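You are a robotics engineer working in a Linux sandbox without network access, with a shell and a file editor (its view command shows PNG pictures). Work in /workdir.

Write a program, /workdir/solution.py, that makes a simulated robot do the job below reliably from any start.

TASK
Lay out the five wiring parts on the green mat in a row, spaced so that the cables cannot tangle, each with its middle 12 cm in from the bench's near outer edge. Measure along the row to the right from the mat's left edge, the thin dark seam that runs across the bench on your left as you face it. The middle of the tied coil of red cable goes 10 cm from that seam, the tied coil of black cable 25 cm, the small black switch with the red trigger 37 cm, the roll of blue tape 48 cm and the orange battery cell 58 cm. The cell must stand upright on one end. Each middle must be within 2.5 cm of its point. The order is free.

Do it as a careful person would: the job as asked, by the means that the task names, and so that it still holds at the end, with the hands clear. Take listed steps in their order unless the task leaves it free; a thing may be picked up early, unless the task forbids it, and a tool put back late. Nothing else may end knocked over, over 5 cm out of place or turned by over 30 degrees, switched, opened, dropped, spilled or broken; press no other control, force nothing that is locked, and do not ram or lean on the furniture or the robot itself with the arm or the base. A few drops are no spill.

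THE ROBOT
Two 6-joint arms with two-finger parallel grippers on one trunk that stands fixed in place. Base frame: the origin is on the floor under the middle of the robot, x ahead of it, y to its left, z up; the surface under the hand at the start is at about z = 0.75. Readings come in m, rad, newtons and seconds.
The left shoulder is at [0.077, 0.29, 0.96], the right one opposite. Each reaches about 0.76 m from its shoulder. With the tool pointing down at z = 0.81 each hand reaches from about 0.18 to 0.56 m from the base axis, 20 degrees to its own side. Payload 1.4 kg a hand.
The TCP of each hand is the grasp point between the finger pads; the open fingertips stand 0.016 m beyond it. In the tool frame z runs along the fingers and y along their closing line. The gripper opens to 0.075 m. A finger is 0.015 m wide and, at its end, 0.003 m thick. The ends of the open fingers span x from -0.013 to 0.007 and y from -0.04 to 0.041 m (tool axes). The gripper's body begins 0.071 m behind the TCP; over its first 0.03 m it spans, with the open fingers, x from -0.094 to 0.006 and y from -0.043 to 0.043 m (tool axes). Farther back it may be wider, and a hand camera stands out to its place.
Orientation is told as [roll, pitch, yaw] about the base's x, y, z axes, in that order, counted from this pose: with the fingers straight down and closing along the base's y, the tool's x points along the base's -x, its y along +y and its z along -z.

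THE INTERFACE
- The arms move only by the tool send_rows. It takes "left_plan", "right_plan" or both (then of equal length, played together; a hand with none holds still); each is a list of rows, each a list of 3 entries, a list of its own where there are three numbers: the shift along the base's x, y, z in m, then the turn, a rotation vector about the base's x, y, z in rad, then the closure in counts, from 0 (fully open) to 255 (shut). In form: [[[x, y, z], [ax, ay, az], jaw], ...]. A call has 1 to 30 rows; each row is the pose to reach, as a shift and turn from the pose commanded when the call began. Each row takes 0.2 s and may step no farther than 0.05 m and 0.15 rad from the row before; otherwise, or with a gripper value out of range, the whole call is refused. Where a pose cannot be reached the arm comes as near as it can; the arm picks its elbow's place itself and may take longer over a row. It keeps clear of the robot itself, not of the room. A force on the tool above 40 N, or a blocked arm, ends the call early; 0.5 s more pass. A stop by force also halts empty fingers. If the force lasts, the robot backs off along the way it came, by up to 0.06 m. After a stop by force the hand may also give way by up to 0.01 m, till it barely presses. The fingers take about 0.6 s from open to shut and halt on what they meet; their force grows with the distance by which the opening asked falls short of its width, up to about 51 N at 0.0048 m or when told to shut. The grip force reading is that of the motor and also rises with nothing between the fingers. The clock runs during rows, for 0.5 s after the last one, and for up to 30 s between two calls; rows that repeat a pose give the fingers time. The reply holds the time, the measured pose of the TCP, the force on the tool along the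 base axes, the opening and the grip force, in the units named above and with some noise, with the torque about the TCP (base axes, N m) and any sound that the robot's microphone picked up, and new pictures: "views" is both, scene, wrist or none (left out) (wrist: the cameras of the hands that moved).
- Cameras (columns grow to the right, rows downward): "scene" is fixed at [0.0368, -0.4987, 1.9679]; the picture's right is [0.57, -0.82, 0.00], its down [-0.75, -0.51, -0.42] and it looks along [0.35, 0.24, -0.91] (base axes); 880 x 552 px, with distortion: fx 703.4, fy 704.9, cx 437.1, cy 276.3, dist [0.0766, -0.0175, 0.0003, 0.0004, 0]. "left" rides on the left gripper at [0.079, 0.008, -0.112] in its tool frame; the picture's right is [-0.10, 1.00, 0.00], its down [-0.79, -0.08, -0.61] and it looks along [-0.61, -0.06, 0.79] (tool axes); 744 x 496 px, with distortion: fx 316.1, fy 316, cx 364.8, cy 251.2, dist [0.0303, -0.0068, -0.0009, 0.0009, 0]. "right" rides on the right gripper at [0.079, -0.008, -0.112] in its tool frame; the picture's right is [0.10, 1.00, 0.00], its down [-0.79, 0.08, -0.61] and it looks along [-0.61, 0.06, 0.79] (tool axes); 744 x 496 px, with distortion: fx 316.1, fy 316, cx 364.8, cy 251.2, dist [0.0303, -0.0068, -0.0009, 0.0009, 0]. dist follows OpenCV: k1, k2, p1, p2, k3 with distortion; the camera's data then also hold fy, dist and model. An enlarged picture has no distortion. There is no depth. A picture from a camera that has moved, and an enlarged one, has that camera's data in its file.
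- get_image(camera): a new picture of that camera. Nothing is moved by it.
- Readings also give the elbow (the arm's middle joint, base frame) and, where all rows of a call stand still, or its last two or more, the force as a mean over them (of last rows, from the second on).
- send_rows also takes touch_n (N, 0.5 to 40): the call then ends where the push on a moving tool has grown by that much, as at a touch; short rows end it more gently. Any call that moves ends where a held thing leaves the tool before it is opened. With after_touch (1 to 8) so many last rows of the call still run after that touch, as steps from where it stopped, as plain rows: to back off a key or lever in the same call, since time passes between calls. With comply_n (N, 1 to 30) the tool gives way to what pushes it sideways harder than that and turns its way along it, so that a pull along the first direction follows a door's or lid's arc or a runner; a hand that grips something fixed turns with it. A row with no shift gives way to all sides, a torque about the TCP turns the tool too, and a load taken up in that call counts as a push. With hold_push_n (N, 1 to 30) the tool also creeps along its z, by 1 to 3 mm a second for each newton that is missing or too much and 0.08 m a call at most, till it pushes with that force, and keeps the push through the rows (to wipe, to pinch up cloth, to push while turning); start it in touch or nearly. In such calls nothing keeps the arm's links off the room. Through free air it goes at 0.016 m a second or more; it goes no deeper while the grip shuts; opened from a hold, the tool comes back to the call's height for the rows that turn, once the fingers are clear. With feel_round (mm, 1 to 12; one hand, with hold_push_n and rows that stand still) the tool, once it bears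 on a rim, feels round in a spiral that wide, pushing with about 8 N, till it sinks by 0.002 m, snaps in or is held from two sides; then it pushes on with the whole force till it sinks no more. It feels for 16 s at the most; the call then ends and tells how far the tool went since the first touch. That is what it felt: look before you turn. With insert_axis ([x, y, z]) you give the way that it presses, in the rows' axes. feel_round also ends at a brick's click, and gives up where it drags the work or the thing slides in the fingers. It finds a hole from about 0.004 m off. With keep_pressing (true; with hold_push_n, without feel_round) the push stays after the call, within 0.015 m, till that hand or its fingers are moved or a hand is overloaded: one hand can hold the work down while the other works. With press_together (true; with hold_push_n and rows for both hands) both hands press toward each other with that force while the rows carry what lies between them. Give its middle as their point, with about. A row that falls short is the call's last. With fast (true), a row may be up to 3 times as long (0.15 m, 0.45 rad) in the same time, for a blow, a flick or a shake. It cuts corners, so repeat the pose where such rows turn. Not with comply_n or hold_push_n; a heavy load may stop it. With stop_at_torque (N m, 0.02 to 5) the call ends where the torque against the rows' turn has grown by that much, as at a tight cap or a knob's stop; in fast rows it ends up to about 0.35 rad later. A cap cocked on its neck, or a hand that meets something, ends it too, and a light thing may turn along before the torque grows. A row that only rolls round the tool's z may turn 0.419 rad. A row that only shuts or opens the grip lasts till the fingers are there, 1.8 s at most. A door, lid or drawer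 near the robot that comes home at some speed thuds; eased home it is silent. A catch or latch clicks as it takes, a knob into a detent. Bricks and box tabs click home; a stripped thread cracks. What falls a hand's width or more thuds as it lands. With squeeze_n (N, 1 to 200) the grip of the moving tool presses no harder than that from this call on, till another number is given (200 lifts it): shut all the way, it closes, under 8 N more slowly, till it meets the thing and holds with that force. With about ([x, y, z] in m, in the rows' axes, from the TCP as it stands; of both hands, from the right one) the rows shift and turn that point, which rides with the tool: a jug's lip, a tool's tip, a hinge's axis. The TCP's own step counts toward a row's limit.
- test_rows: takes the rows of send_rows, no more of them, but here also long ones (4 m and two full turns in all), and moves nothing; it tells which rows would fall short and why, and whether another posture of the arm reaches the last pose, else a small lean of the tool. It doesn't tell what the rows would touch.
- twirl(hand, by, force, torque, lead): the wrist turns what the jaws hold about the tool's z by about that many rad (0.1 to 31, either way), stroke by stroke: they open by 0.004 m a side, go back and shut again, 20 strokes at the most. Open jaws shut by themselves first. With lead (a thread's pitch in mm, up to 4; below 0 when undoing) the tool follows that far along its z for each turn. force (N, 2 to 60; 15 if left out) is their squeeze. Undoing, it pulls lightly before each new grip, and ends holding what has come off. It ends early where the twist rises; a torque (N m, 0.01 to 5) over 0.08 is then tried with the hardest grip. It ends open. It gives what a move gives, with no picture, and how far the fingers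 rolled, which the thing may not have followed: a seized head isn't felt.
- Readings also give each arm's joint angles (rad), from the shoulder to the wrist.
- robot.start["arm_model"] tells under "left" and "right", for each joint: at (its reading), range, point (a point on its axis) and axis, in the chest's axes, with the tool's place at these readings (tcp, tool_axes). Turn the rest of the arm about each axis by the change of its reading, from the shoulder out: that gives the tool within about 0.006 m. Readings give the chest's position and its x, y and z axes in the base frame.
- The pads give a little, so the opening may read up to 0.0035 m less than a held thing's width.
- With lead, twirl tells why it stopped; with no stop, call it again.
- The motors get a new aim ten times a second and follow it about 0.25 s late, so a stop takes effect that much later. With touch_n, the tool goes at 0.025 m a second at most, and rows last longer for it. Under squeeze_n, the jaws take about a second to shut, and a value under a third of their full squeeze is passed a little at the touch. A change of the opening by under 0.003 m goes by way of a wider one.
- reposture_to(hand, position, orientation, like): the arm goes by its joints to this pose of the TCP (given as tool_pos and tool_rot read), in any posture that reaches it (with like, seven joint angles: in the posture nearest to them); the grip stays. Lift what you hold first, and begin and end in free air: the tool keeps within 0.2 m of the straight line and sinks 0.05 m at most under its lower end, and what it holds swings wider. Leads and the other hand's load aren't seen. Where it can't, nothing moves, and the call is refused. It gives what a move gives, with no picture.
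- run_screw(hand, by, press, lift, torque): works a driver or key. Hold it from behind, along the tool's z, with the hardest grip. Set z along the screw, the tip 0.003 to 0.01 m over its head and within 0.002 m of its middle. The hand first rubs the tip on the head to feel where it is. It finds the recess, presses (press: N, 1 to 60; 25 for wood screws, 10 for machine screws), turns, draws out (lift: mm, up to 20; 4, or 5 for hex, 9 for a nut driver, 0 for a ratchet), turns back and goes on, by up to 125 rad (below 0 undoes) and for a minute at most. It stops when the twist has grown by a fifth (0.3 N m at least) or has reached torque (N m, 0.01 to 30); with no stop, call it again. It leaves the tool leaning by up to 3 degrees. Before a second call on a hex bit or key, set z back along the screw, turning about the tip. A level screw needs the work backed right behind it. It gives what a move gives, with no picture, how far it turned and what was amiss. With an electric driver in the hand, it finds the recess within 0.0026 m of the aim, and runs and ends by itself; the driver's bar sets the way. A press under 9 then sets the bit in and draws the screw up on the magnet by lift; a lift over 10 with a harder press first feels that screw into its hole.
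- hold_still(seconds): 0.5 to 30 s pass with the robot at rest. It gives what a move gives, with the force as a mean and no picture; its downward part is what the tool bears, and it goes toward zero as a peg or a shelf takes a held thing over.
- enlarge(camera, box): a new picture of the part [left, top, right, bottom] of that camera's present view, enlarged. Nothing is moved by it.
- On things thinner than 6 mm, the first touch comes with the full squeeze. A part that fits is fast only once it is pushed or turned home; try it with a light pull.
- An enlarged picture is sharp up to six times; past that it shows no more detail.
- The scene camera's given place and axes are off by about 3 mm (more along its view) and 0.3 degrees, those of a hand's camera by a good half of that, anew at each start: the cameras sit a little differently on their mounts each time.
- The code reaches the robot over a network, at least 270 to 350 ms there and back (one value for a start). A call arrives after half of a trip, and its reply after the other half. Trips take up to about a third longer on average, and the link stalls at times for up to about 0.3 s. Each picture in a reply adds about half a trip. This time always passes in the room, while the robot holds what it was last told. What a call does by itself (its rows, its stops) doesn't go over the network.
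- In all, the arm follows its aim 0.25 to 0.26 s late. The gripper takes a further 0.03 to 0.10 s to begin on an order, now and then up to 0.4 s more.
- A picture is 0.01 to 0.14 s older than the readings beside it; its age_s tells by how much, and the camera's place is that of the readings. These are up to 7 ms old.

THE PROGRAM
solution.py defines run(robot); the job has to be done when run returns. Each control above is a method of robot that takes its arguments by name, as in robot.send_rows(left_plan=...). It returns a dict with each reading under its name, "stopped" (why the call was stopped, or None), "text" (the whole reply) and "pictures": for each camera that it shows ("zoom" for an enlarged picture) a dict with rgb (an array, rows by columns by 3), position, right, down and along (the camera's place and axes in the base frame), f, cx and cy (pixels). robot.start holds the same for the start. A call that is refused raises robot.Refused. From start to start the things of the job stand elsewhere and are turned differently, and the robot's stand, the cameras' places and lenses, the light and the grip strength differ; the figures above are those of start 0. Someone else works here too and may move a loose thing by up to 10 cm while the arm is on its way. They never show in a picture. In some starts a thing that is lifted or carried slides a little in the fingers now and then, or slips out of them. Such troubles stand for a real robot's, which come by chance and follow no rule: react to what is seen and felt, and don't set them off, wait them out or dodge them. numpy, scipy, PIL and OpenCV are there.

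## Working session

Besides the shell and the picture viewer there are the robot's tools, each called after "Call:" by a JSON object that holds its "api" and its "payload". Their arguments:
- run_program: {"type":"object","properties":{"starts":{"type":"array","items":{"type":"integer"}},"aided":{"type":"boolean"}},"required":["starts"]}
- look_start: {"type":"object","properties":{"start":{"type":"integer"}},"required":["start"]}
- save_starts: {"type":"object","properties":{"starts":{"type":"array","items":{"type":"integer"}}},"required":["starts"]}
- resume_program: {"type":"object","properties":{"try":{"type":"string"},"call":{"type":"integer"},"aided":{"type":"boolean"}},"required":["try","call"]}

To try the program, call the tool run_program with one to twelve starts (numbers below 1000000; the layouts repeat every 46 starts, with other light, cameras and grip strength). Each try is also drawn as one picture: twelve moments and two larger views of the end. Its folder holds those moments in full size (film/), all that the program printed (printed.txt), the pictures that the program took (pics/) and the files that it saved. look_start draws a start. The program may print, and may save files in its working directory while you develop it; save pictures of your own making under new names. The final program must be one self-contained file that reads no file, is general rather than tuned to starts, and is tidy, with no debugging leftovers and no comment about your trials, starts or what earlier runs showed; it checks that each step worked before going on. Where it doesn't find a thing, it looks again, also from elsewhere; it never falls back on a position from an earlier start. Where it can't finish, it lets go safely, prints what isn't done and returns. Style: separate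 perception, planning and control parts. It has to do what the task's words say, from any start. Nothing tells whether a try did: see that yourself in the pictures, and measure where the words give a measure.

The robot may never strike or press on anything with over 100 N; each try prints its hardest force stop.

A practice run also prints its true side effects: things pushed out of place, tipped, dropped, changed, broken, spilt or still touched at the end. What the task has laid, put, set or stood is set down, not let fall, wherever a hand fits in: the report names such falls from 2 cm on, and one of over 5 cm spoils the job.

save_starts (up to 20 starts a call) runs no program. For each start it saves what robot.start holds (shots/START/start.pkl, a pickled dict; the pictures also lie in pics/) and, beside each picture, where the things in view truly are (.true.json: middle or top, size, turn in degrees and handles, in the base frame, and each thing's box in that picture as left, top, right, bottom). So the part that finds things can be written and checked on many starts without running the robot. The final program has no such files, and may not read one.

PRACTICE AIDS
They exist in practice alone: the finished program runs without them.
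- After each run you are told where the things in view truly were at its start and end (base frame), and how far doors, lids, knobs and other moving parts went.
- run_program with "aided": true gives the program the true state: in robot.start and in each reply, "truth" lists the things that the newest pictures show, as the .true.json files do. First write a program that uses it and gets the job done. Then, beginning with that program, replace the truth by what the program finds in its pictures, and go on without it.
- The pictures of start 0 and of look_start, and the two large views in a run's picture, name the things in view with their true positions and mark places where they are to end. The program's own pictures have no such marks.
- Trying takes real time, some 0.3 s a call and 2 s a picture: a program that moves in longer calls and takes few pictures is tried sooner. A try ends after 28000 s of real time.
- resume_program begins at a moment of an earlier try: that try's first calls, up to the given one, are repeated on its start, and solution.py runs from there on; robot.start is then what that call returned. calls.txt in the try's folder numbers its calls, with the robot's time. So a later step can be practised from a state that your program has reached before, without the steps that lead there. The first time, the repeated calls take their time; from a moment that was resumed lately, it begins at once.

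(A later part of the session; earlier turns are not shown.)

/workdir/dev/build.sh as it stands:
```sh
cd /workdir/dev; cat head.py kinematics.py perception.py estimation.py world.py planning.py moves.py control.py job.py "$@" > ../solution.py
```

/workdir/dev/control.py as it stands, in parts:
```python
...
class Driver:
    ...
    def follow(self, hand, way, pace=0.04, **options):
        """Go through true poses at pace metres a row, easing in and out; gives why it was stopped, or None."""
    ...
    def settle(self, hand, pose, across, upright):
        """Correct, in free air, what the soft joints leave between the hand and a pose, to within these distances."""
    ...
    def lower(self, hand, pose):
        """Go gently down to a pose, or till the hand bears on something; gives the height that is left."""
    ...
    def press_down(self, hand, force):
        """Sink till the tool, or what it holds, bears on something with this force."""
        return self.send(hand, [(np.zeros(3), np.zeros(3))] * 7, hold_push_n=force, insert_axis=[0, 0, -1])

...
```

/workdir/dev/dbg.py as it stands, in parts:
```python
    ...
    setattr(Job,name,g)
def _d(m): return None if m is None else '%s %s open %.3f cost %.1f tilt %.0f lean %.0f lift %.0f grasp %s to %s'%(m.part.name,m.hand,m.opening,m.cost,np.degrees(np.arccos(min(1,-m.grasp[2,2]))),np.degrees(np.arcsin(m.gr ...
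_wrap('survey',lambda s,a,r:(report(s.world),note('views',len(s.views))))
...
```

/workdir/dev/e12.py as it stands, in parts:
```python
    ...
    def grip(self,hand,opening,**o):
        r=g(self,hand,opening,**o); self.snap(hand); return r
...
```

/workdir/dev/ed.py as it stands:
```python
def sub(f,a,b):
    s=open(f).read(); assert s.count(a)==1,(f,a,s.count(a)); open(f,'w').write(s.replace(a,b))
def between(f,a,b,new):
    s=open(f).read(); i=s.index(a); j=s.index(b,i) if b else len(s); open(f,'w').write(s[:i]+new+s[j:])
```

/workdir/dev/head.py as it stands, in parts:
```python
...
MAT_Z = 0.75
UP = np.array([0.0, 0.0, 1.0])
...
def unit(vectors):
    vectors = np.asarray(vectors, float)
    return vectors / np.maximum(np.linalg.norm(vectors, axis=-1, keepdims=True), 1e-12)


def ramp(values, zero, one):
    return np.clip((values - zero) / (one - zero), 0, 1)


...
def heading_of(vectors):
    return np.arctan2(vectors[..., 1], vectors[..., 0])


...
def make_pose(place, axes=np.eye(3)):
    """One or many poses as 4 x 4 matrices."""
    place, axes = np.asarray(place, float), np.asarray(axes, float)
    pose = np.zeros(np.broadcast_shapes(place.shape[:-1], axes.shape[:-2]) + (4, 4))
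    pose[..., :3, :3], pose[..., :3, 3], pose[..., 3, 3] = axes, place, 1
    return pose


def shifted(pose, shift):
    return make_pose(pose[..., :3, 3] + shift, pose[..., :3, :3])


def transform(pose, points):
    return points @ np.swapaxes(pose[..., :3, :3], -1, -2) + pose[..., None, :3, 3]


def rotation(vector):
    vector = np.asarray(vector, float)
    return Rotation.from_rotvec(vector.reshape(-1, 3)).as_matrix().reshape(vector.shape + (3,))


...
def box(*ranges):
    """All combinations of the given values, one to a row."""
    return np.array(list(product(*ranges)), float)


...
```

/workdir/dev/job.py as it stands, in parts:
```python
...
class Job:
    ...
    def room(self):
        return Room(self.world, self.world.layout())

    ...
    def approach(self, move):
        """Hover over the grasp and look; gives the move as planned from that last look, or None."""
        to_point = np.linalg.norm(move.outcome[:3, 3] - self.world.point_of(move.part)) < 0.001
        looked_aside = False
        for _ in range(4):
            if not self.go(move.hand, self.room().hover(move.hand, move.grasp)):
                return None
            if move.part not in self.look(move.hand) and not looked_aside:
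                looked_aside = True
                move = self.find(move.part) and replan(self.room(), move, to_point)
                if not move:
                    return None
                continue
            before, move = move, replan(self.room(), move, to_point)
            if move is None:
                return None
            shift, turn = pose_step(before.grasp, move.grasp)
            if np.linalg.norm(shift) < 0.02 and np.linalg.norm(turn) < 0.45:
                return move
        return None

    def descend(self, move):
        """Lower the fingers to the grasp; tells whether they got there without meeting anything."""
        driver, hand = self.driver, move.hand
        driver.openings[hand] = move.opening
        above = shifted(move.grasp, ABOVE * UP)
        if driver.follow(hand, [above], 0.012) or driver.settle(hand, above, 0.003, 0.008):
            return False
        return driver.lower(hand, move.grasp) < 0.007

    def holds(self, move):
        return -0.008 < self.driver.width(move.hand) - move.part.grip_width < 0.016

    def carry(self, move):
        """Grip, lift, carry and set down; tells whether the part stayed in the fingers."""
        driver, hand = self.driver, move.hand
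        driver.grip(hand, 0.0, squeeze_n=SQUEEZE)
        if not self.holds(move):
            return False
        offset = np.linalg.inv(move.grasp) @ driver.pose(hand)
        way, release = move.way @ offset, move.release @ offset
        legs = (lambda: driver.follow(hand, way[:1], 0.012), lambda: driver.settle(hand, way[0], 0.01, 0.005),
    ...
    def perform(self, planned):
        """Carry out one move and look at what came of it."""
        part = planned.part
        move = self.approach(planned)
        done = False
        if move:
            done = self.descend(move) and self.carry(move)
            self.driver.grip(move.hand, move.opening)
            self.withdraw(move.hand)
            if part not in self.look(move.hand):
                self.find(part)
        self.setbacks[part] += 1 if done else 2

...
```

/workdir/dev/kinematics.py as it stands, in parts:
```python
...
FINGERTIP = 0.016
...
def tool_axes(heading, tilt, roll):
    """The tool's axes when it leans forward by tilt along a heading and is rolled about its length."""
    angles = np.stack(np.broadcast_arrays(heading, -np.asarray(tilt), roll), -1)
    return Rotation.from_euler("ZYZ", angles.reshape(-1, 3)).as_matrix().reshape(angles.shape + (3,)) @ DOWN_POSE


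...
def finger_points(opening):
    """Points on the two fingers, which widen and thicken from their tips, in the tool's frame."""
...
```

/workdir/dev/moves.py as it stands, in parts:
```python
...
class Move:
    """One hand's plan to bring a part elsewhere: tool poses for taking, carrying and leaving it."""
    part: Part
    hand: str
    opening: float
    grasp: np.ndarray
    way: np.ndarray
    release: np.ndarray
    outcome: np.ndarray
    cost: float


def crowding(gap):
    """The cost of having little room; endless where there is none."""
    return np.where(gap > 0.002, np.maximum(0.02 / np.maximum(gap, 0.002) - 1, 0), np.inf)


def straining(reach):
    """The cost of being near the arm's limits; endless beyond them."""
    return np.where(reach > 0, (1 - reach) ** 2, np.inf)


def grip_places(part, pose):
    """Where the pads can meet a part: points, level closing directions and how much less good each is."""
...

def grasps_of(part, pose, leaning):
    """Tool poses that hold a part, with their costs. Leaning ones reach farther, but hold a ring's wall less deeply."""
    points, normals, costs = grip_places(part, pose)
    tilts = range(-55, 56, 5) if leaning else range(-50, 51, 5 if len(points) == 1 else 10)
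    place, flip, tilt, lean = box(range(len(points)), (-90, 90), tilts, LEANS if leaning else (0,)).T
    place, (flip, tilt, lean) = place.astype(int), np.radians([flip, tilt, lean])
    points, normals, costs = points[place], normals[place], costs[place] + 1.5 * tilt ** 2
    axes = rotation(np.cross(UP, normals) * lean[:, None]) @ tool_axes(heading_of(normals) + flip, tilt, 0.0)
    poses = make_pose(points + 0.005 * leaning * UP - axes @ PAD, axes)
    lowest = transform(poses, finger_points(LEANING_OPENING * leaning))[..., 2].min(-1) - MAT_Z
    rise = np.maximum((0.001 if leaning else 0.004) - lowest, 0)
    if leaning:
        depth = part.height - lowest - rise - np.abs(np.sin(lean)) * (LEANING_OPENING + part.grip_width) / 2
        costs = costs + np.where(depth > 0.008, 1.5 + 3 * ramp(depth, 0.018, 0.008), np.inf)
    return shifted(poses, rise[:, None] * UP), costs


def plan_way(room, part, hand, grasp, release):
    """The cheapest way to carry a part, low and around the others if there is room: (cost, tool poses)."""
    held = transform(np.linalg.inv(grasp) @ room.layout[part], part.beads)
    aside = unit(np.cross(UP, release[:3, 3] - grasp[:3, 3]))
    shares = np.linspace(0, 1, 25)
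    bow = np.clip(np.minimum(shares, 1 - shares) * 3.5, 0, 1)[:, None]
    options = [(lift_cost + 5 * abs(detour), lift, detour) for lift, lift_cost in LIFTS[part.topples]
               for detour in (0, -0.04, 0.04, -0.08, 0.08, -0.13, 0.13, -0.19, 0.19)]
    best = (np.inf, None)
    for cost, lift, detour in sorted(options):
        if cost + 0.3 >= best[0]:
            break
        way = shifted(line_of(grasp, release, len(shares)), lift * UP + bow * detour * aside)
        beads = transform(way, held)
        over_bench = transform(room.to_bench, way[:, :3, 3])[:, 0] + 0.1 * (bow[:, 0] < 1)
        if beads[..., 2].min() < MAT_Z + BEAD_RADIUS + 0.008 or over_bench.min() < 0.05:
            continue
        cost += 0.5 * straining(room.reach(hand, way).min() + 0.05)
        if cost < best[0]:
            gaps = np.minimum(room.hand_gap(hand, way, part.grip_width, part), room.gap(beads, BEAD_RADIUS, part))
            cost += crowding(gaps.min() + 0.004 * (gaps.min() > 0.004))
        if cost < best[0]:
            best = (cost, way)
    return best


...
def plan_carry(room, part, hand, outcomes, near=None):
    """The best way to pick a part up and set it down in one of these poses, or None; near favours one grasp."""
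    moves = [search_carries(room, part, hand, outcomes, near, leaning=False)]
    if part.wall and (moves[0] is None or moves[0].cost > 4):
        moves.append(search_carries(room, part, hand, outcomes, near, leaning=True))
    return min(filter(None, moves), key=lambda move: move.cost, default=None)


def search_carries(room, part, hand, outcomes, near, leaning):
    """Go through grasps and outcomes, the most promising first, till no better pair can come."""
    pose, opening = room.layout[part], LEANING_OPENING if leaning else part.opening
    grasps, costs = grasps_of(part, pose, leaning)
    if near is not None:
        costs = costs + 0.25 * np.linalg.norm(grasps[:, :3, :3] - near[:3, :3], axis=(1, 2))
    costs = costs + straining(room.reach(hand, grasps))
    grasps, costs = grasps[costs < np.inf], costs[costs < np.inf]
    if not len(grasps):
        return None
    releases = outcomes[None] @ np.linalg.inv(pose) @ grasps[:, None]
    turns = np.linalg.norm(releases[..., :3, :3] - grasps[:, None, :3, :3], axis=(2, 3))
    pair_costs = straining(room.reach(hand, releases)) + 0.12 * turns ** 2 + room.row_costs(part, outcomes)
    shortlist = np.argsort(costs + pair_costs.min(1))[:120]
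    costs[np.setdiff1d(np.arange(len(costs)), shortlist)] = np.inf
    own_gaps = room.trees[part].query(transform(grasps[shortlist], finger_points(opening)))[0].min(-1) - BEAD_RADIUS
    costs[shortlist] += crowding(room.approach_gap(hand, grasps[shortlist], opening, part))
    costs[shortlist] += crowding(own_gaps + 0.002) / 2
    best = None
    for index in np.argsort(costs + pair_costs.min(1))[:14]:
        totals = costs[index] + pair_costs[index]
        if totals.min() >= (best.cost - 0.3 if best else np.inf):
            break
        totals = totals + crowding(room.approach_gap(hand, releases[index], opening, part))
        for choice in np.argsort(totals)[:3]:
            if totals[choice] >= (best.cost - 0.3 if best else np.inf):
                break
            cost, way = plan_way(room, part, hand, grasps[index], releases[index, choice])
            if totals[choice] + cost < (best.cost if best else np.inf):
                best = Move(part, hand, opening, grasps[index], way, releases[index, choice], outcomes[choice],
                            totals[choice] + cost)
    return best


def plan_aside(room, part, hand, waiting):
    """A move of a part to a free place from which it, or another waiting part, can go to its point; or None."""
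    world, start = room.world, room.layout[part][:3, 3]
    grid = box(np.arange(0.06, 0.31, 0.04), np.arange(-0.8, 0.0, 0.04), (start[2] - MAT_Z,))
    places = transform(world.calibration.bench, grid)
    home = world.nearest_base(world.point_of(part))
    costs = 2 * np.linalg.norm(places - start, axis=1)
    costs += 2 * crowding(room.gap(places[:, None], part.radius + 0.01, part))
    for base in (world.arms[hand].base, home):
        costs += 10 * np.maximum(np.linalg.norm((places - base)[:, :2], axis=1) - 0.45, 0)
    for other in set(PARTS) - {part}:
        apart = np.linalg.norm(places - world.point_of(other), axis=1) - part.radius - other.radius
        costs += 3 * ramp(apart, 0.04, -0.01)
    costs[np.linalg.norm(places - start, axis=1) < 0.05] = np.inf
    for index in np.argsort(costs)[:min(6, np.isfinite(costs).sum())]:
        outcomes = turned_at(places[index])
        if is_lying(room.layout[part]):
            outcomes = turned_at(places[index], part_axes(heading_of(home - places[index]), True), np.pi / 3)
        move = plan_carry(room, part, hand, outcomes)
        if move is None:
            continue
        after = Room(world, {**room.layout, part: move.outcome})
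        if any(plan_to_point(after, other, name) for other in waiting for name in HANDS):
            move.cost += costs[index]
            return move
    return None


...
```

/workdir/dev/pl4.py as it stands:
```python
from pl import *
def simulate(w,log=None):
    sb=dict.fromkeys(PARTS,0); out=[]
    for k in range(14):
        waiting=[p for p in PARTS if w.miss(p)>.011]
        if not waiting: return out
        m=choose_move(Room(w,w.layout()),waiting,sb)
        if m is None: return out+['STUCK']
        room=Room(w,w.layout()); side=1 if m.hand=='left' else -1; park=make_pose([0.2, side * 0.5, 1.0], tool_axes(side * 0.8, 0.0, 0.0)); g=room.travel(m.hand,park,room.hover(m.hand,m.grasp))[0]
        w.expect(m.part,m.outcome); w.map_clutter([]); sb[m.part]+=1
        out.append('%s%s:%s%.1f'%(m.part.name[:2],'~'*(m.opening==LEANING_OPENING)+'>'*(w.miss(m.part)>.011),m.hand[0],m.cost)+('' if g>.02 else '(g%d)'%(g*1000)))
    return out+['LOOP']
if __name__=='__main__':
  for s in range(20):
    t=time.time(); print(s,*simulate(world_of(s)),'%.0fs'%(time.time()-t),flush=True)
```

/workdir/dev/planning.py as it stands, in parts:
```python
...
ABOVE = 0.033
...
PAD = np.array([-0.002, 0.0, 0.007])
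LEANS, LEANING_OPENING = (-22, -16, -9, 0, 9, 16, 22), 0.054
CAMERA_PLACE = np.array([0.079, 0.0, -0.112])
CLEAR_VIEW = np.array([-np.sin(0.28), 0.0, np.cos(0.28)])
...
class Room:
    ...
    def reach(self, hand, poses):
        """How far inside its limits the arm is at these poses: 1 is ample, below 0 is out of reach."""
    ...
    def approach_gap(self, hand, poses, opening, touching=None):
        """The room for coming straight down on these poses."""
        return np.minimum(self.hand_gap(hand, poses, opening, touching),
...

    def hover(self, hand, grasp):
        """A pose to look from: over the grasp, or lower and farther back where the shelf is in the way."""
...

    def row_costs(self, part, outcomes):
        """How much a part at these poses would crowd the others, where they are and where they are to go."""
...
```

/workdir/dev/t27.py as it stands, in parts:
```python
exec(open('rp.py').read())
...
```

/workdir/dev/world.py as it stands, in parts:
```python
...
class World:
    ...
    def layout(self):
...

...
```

View /tmp/a.png

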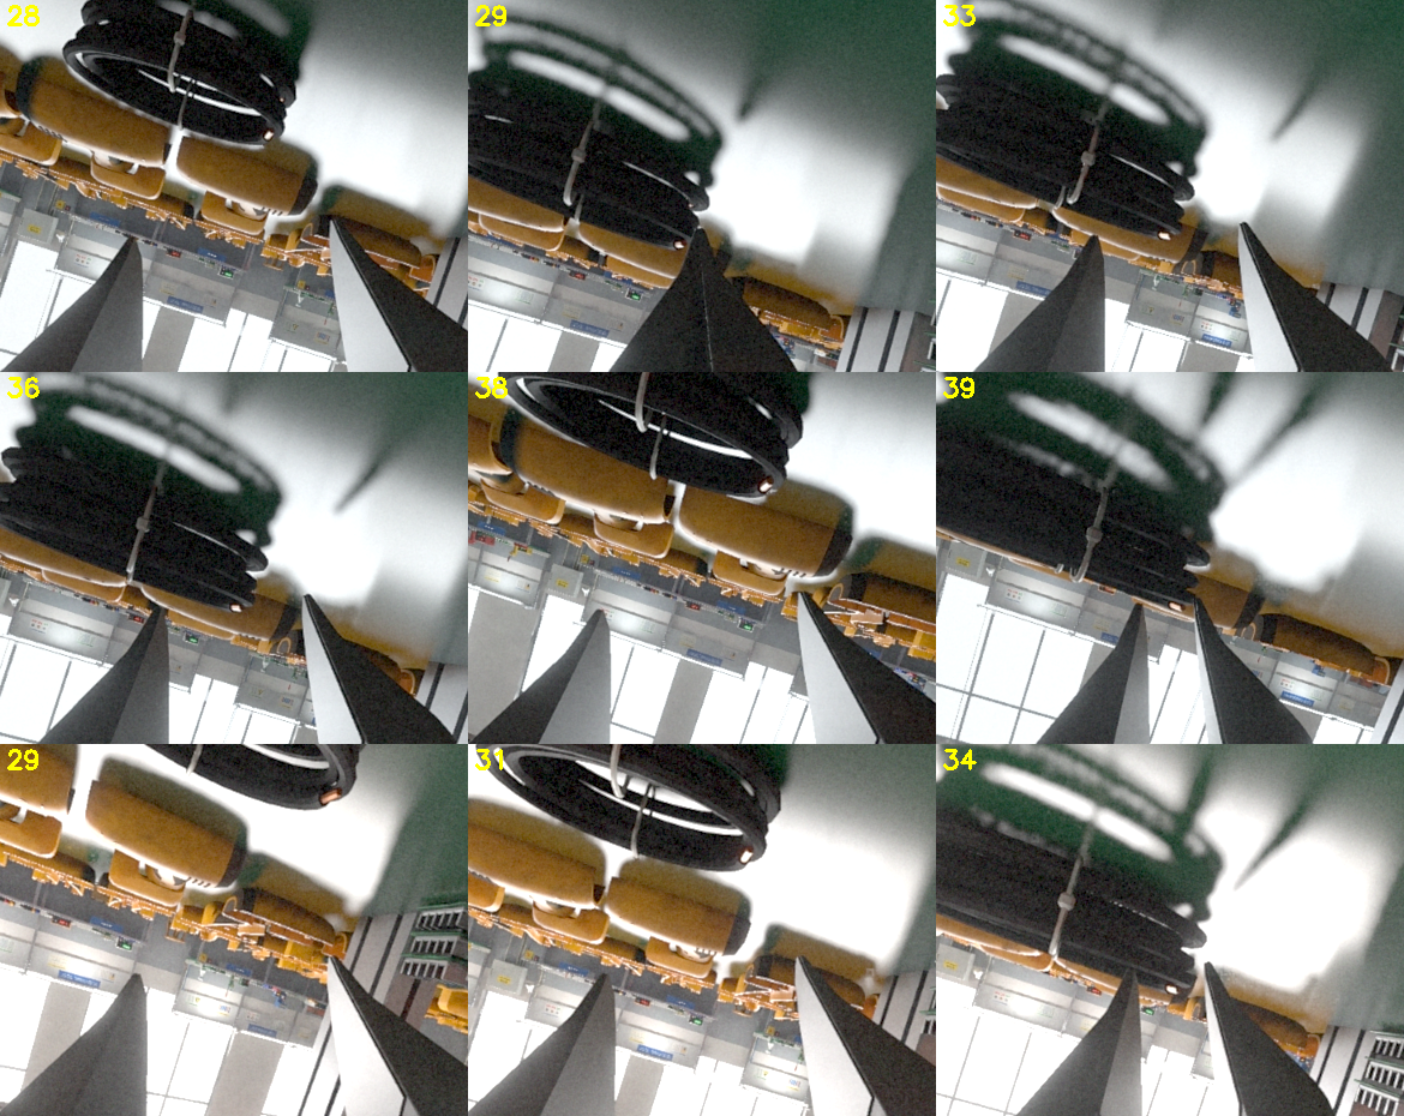

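```bash
cd /workdir/dev; python3 - <<'E'
from ed import *
between('moves.py','def grasps_of(part, pose, leaning):','def plan_way(','''def upright_grasps(part, pose):
    """Tool poses that hold a part with the fingers closing level, and their costs."""
    points, normals, costs = grip_places(part, pose)
    place, flip, tilt = box(range(len(points)), (-90, 90), range(-50, 51, 5 if len(points) == 1 else 10)).T
    place, flip, tilt = place.astype(int), np.radians(flip), np.radians(tilt)
    axes = tool_axes(heading_of(normals[place]) + flip, tilt, 0.0)
    poses = make_pose(points[place] - axes @ PAD, axes)
    lowest = transform(poses, finger_points(0.0))[..., 2].min(-1)
    return shifted(poses, np.maximum(MAT_Z + 0.004 - lowest, 0)[:, None] * UP), costs[place] + 1.5 * tilt ** 2


def leaning_grasps(part, pose):
    """Tool poses that lean across a ring's wall, with the outer fingertip at its foot. These reach farther."""
    points, normals, costs = grip_places(part, pose)
    place, flip, tilt, lean = box(range(len(points)), (-90, 90), (-20, -10, 0, 10, 20), range(20, 51, 2)).T
    place, (flip, tilt, lean) = place.astype(int), np.radians([flip, tilt, lean])
    points, normals = points[place], normals[place]
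    axes = rotation(np.cross(UP, normals) * lean[:, None]) @ tool_axes(heading_of(normals) + flip, tilt, 0.0)
    climb_across = part.grip_width * np.tan(lean)
    tip_height = 0.003 + 0.007 * np.abs(np.sin(tilt)) + climb_across / 2
    tips = points * [1, 1, 0] + (MAT_Z + tip_height[:, None]) * UP
    depth = part.height - 0.003 - climb_across
    costs = costs[place] + 3 * tilt ** 2 + np.where(depth > 0.005, 1.5 + 3 * ramp(depth, 0.02, 0.005), np.inf)
    return make_pose(tips - axes[:, :, 2] * FINGERTIP, axes), costs


def widened(grasps, part, opening, retreat=0.0):
    """Leaning grasps with the fingers open and the lower fingertip where it was, or that far back from the wall."""
    upward = grasps[..., :3, 1] * np.sign(grasps[..., 2:3, 1])
    level = upward * [1, 1, 0]
    held_width = part.grip_width / np.linalg.norm(level, axis=-1, keepdims=True)
    return shifted(grasps, upward * (opening - held_width) / 2 - retreat * unit(level))


''')
between('moves.py','def search_carries(','def plan_aside(','''def search_carries(room, part, hand, outcomes, near, leaning):
    """Go through grasps and outcomes, the most promising first, till no better pair can come."""
    pose, opening = room.layout[part], LEANING_OPENING if leaning else part.opening
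    grasps, costs = (leaning_grasps if leaning else upright_grasps)(part, pose)
    if near is not None:
        costs = costs + 0.25 * np.linalg.norm(grasps[:, :3, :3] - near[:3, :3], axis=(1, 2))
    costs = costs + straining(room.reach(hand, widened(grasps, part, 0.03, -NUDGE) if leaning else grasps))
    grasps, costs = grasps[costs < np.inf], costs[costs < np.inf]
    if not len(grasps):
        return None
    entries = widened(grasps, part, opening, STANDOFF) if leaning else grasps
    releases = outcomes[None] @ np.linalg.inv(pose) @ grasps[:, None]
    turns = np.linalg.norm(releases[..., :3, :3] - grasps[:, None, :3, :3], axis=(2, 3))
    pair_costs = straining(room.reach(hand, releases)) + 0.12 * turns ** 2 + room.row_costs(part, outcomes)
    shortlist = np.argsort(costs + pair_costs.min(1))[:120]
    costs[np.setdiff1d(np.arange(len(costs)), shortlist)] = np.inf
    costs[shortlist] += crowding(room.approach_gap(hand, entries[shortlist], opening, part if leaning else None))
    best = None
    for index in np.argsort(costs + pair_costs.min(1))[:14]:
        totals = costs[index] + pair_costs[index]
        if totals.min() >= (best.cost - 0.3 if best else np.inf):
            break
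        totals = totals + crowding(room.approach_gap(hand, releases[index], part.opening, part))
        for choice in np.argsort(totals)[:3]:
            if totals[choice] >= (best.cost - 0.3 if best else np.inf):
                break
            cost, way = plan_way(room, part, hand, grasps[index], releases[index, choice])
            if totals[choice] + cost < (best.cost if best else np.inf):
                best = Move(part, hand, leaning, entries[index], grasps[index], way, releases[index, choice],
                            outcomes[choice], totals[choice] + cost)
    return best


''')
sub('moves.py','''    opening: float
    grasp: np.ndarray''','''    leaning: bool
    entry: np.ndarray
    grasp: np.ndarray''')
sub('moves.py','moves[0].cost > 4','moves[0].cost > 2.5')
sub('planning.py','''LEANS, LEANING_OPENING = (-22, -16, -9, 0, 9, 16, 22), 0.054
''','''# For a leaning grasp the lower fingertip comes down short of the wall, then goes a little past where the wall should be.
LEANING_OPENING, STANDOFF, NUDGE = 0.06, 0.011, 0.005
''')
between('job.py','    def descend(self, move):','    def holds(','''    def descend(self, move):
        """Lower the fingers to the grasp; tells whether they got there without meeting anything."""
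        driver, hand = self.driver, move.hand
        driver.openings[hand] = LEANING_OPENING if move.leaning else move.part.opening
        above = shifted(move.entry, ABOVE * UP)
        if driver.follow(hand, [above], 0.012) or driver.settle(hand, above, 0.003, 0.008):
            return False
        return driver.lower(hand, move.entry) < 0.007 and (not move.leaning or self.straddle(move))

    def straddle(self, move):
        """Slide the lower fingertip up to the ring's wall, then bring the upper one down inside it."""
        driver, hand, part = self.driver, move.hand, move.part
        if driver.follow(hand, [widened(move.grasp, part, LEANING_OPENING, -NUDGE)], 0.008):
            return False
        driver.openings[hand] = part.grip_width / np.linalg.norm(move.grasp[:2, 1]) + 0.008
        if driver.follow(hand, [widened(move.grasp, part, driver.openings[hand], -NUDGE)], 0.008):
            return False
        return not driver.press_down(hand, 2)

''')
sub('job.py','driver.grip(move.hand, move.opening)','driver.grip(move.hand, part.opening)')
sub('job.py','self.room().hover(move.hand, move.grasp)','self.room().hover(move.hand, move.entry)')
sub('pl4.py',"'~'*(m.opening==LEANING_OPENING)","'~%d'%abs(np.degrees(np.arcsin(m.grasp[2,1])))*m.leaning")
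sub('dbg.py',"%s %s open %.3f","%s %s %s"); sub('dbg.py',"m.opening,m.cost","'LEAN'*m.leaning,m.cost")
E
timeout 570 python3 pl4.py; sed -i '/for hand in HANDS:/,/for i in np.argsort/d' t27.py; echo "  print(np.degrees(np.arcsin(m.grasp[2,1])),room.reach(m.hand,m.grasp))" >> t27.py; python3 t27.py
```

```text
0 sw:r0.6 re:l1.0 ce:r0.4 ta:r1.4 bl:r2.2 3s
1 sw:r0.5 re:l1.0 ce:r1.1 ta:r2.4 bl~38:l3.1 3s
2 sw:r0.5 re:l1.0 ta:r1.4 bl~22:r1.7 ce:r2.1 8s
3 sw:r0.7 re:l1.0 ce:r0.4 ta:r1.9 bl~29:l2.5 5s
4 sw:r0.6 re:l1.0 ce:r0.4 ta:r1.6 bl~28:l2.3 4s
5 sw:r0.5 re:l1.1 ta:r1.4 ce:r1.3 bl~28:l2.2 12s
6 sw:r0.5 re:l1.0 ta:r1.4 bl:l2.2 ce:r2.1 8s
7 re:l1.0 ce:r0.9 sw:r0.4 ta:r1.9 bl~48:l4.5 7s
8 sw:r0.5 re:l1.0 ce:r0.8 ta:r2.0 bl~24:l2.0 4s
9 re:l1.0 ce:r0.4 sw:r0.9 ta:r2.0 bl~29:l2.6 3s
10 re:l1.0 bl~27:r2.5 sw:r3.4 ce:r0.6 ta:r1.8 13s
11 sw:r0.5 re:l1.0 ta:r1.4 ce:r1.9 bl~38:l3.5 5s
12 sw:r0.8 re:l1.1 ce:r0.4 ta:r1.7 bl~31:l3.1 6s
13 sw:l0.6 re:l1.0 ce:r0.4 ta:r1.4 bl~24:l2.0 7s
14 sw:r0.6 re:l1.0 ce:r0.4 ta:r1.4 bl:l1.4 4s
15 re:l1.0 sw:r1.0 ce:r0.4 ta:r1.6 bl~38:l3.5 9s
16 sw:r0.6 re:l1.0 ce:r1.6 bl~44:l3.9 ta~29:r4.0 15s
17 re:l1.0 ce:r0.4 bl:r1.4 sw:r1.3 ta~38:r4.6 7s
18 sw:r0.5 ta:r1.4 ce:r1.3 re:l1.3 bl~22:l2.0 7s
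19 re:l1.0 bl:l1.9 sw:r3.2 ce:r0.4 ta:r1.7 3s
[0.741 0.046 0.765]
(np.float64(3.8211607303521093), array([0.421, 0.063, 0.765]))
-39.99999999999999 0.6666984555620593
[0.757 0.128 0.765]
(np.float64(4.062119026216896), array([0.47 , 0.117, 0.765]))
-46.00000000000001 0.7277505056882961
```

```bash
cd /workdir; ls; ls dev; cat dev/build.sh; wc -l dev/*.py; cat n.sh
```

```text
dev
n.sh
pics
runs
shots
solution.py
start0
b1.png
b2.png
b3.png
b4.png
b5.png
b6.png
b6s.png
b7.png
build.sh
control.py
dbg.py
e1.py
e11.py
e12.py
e2.py
e3.py
e3r.py
e4.py
ed.py
estimation.py
fake.py
geo.py
head.py
job.py
job_hook.bak
kin.py
kinematics.py
lay.pkl
m_left.png
m_right.png
mot.py
moves.py
moves_hook.bak
obs.pkl
per.py
perception.py
pl.py
pl2.py
pl3.py
pl4.py
planning.py
res.py
rp.py
s1.png
s2.png
seg.py
sheet.py
t1.png
t1.py
t10.py
t11.py
t12.py
t13.py
t14.py
t15.py
t16.py
t17.py
t18.py
t19.py
t2.png
t2.py
t20.py
t21.py
t22.py
t23.py
t24.py
t25.py
t26.py
t27.py
t28.py
t3.py
t4.py
t5.py
t6.py
t7.py
t8.py
t9.py
tab.py
world.py
cd /workdir/dev; cat head.py kinematics.py perception.py estimation.py world.py planning.py moves.py control.py job.py "$@" > ../solution.py
    90 dev/control.py
    48 dev/dbg.py
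    16 dev/e1.py
    25 dev/e11.py
    10 dev/e12.py
    17 dev/e2.py
    21 dev/e3.py
     2 dev/e3r.py
     6 dev/e4.py
     4 dev/ed.py
   119 dev/estimation.py
    17 dev/fake.py
    27 dev/geo.py
   223 dev/head.py
   253 dev/job.py
    48 dev/kin.py
   116 dev/kinematics.py
    39 dev/mot.py
   211 dev/moves.py
   108 dev/per.py
   329 dev/perception.py
    18 dev/pl.py
    12 dev/pl2.py
    16 dev/pl3.py
    15 dev/pl4.py
   144 dev/planning.py
    14 dev/res.py
     7 dev/rp.py
    14 dev/seg.py
    10 dev/sheet.py
    13 dev/t1.py
    44 dev/t10.py
    21 dev/t11.py
    61 dev/t12.py
    12 dev/t13.py
     9 dev/t14.py
    44 dev/t15.py
    20 dev/t16.py
    12 dev/t17.py
     7 dev/t18.py
     6 dev/t19.py
    16 dev/t2.py
    15 dev/t20.py
    13 dev/t21.py
     9 dev/t22.py
    18 dev/t23.py
    20 dev/t24.py
     7 dev/t25.py
    23 dev/t26.py
     9 dev/t27.py
     7 dev/t28.py
    11 dev/t3.py
    12 dev/t4.py
    14 dev/t5.py
    20 dev/t6.py
    20 dev/t7.py
    29 dev/t8.py
    23 dev/t9.py
    13 dev/tab.py
   194 dev/world.py
  2701 total
sed 's/   send/s/; s/ \+/ /g; s/\[ /[/g; s/\. / /g; s/\.\]/]/g' /workdir/runs/$1/note.txt
```

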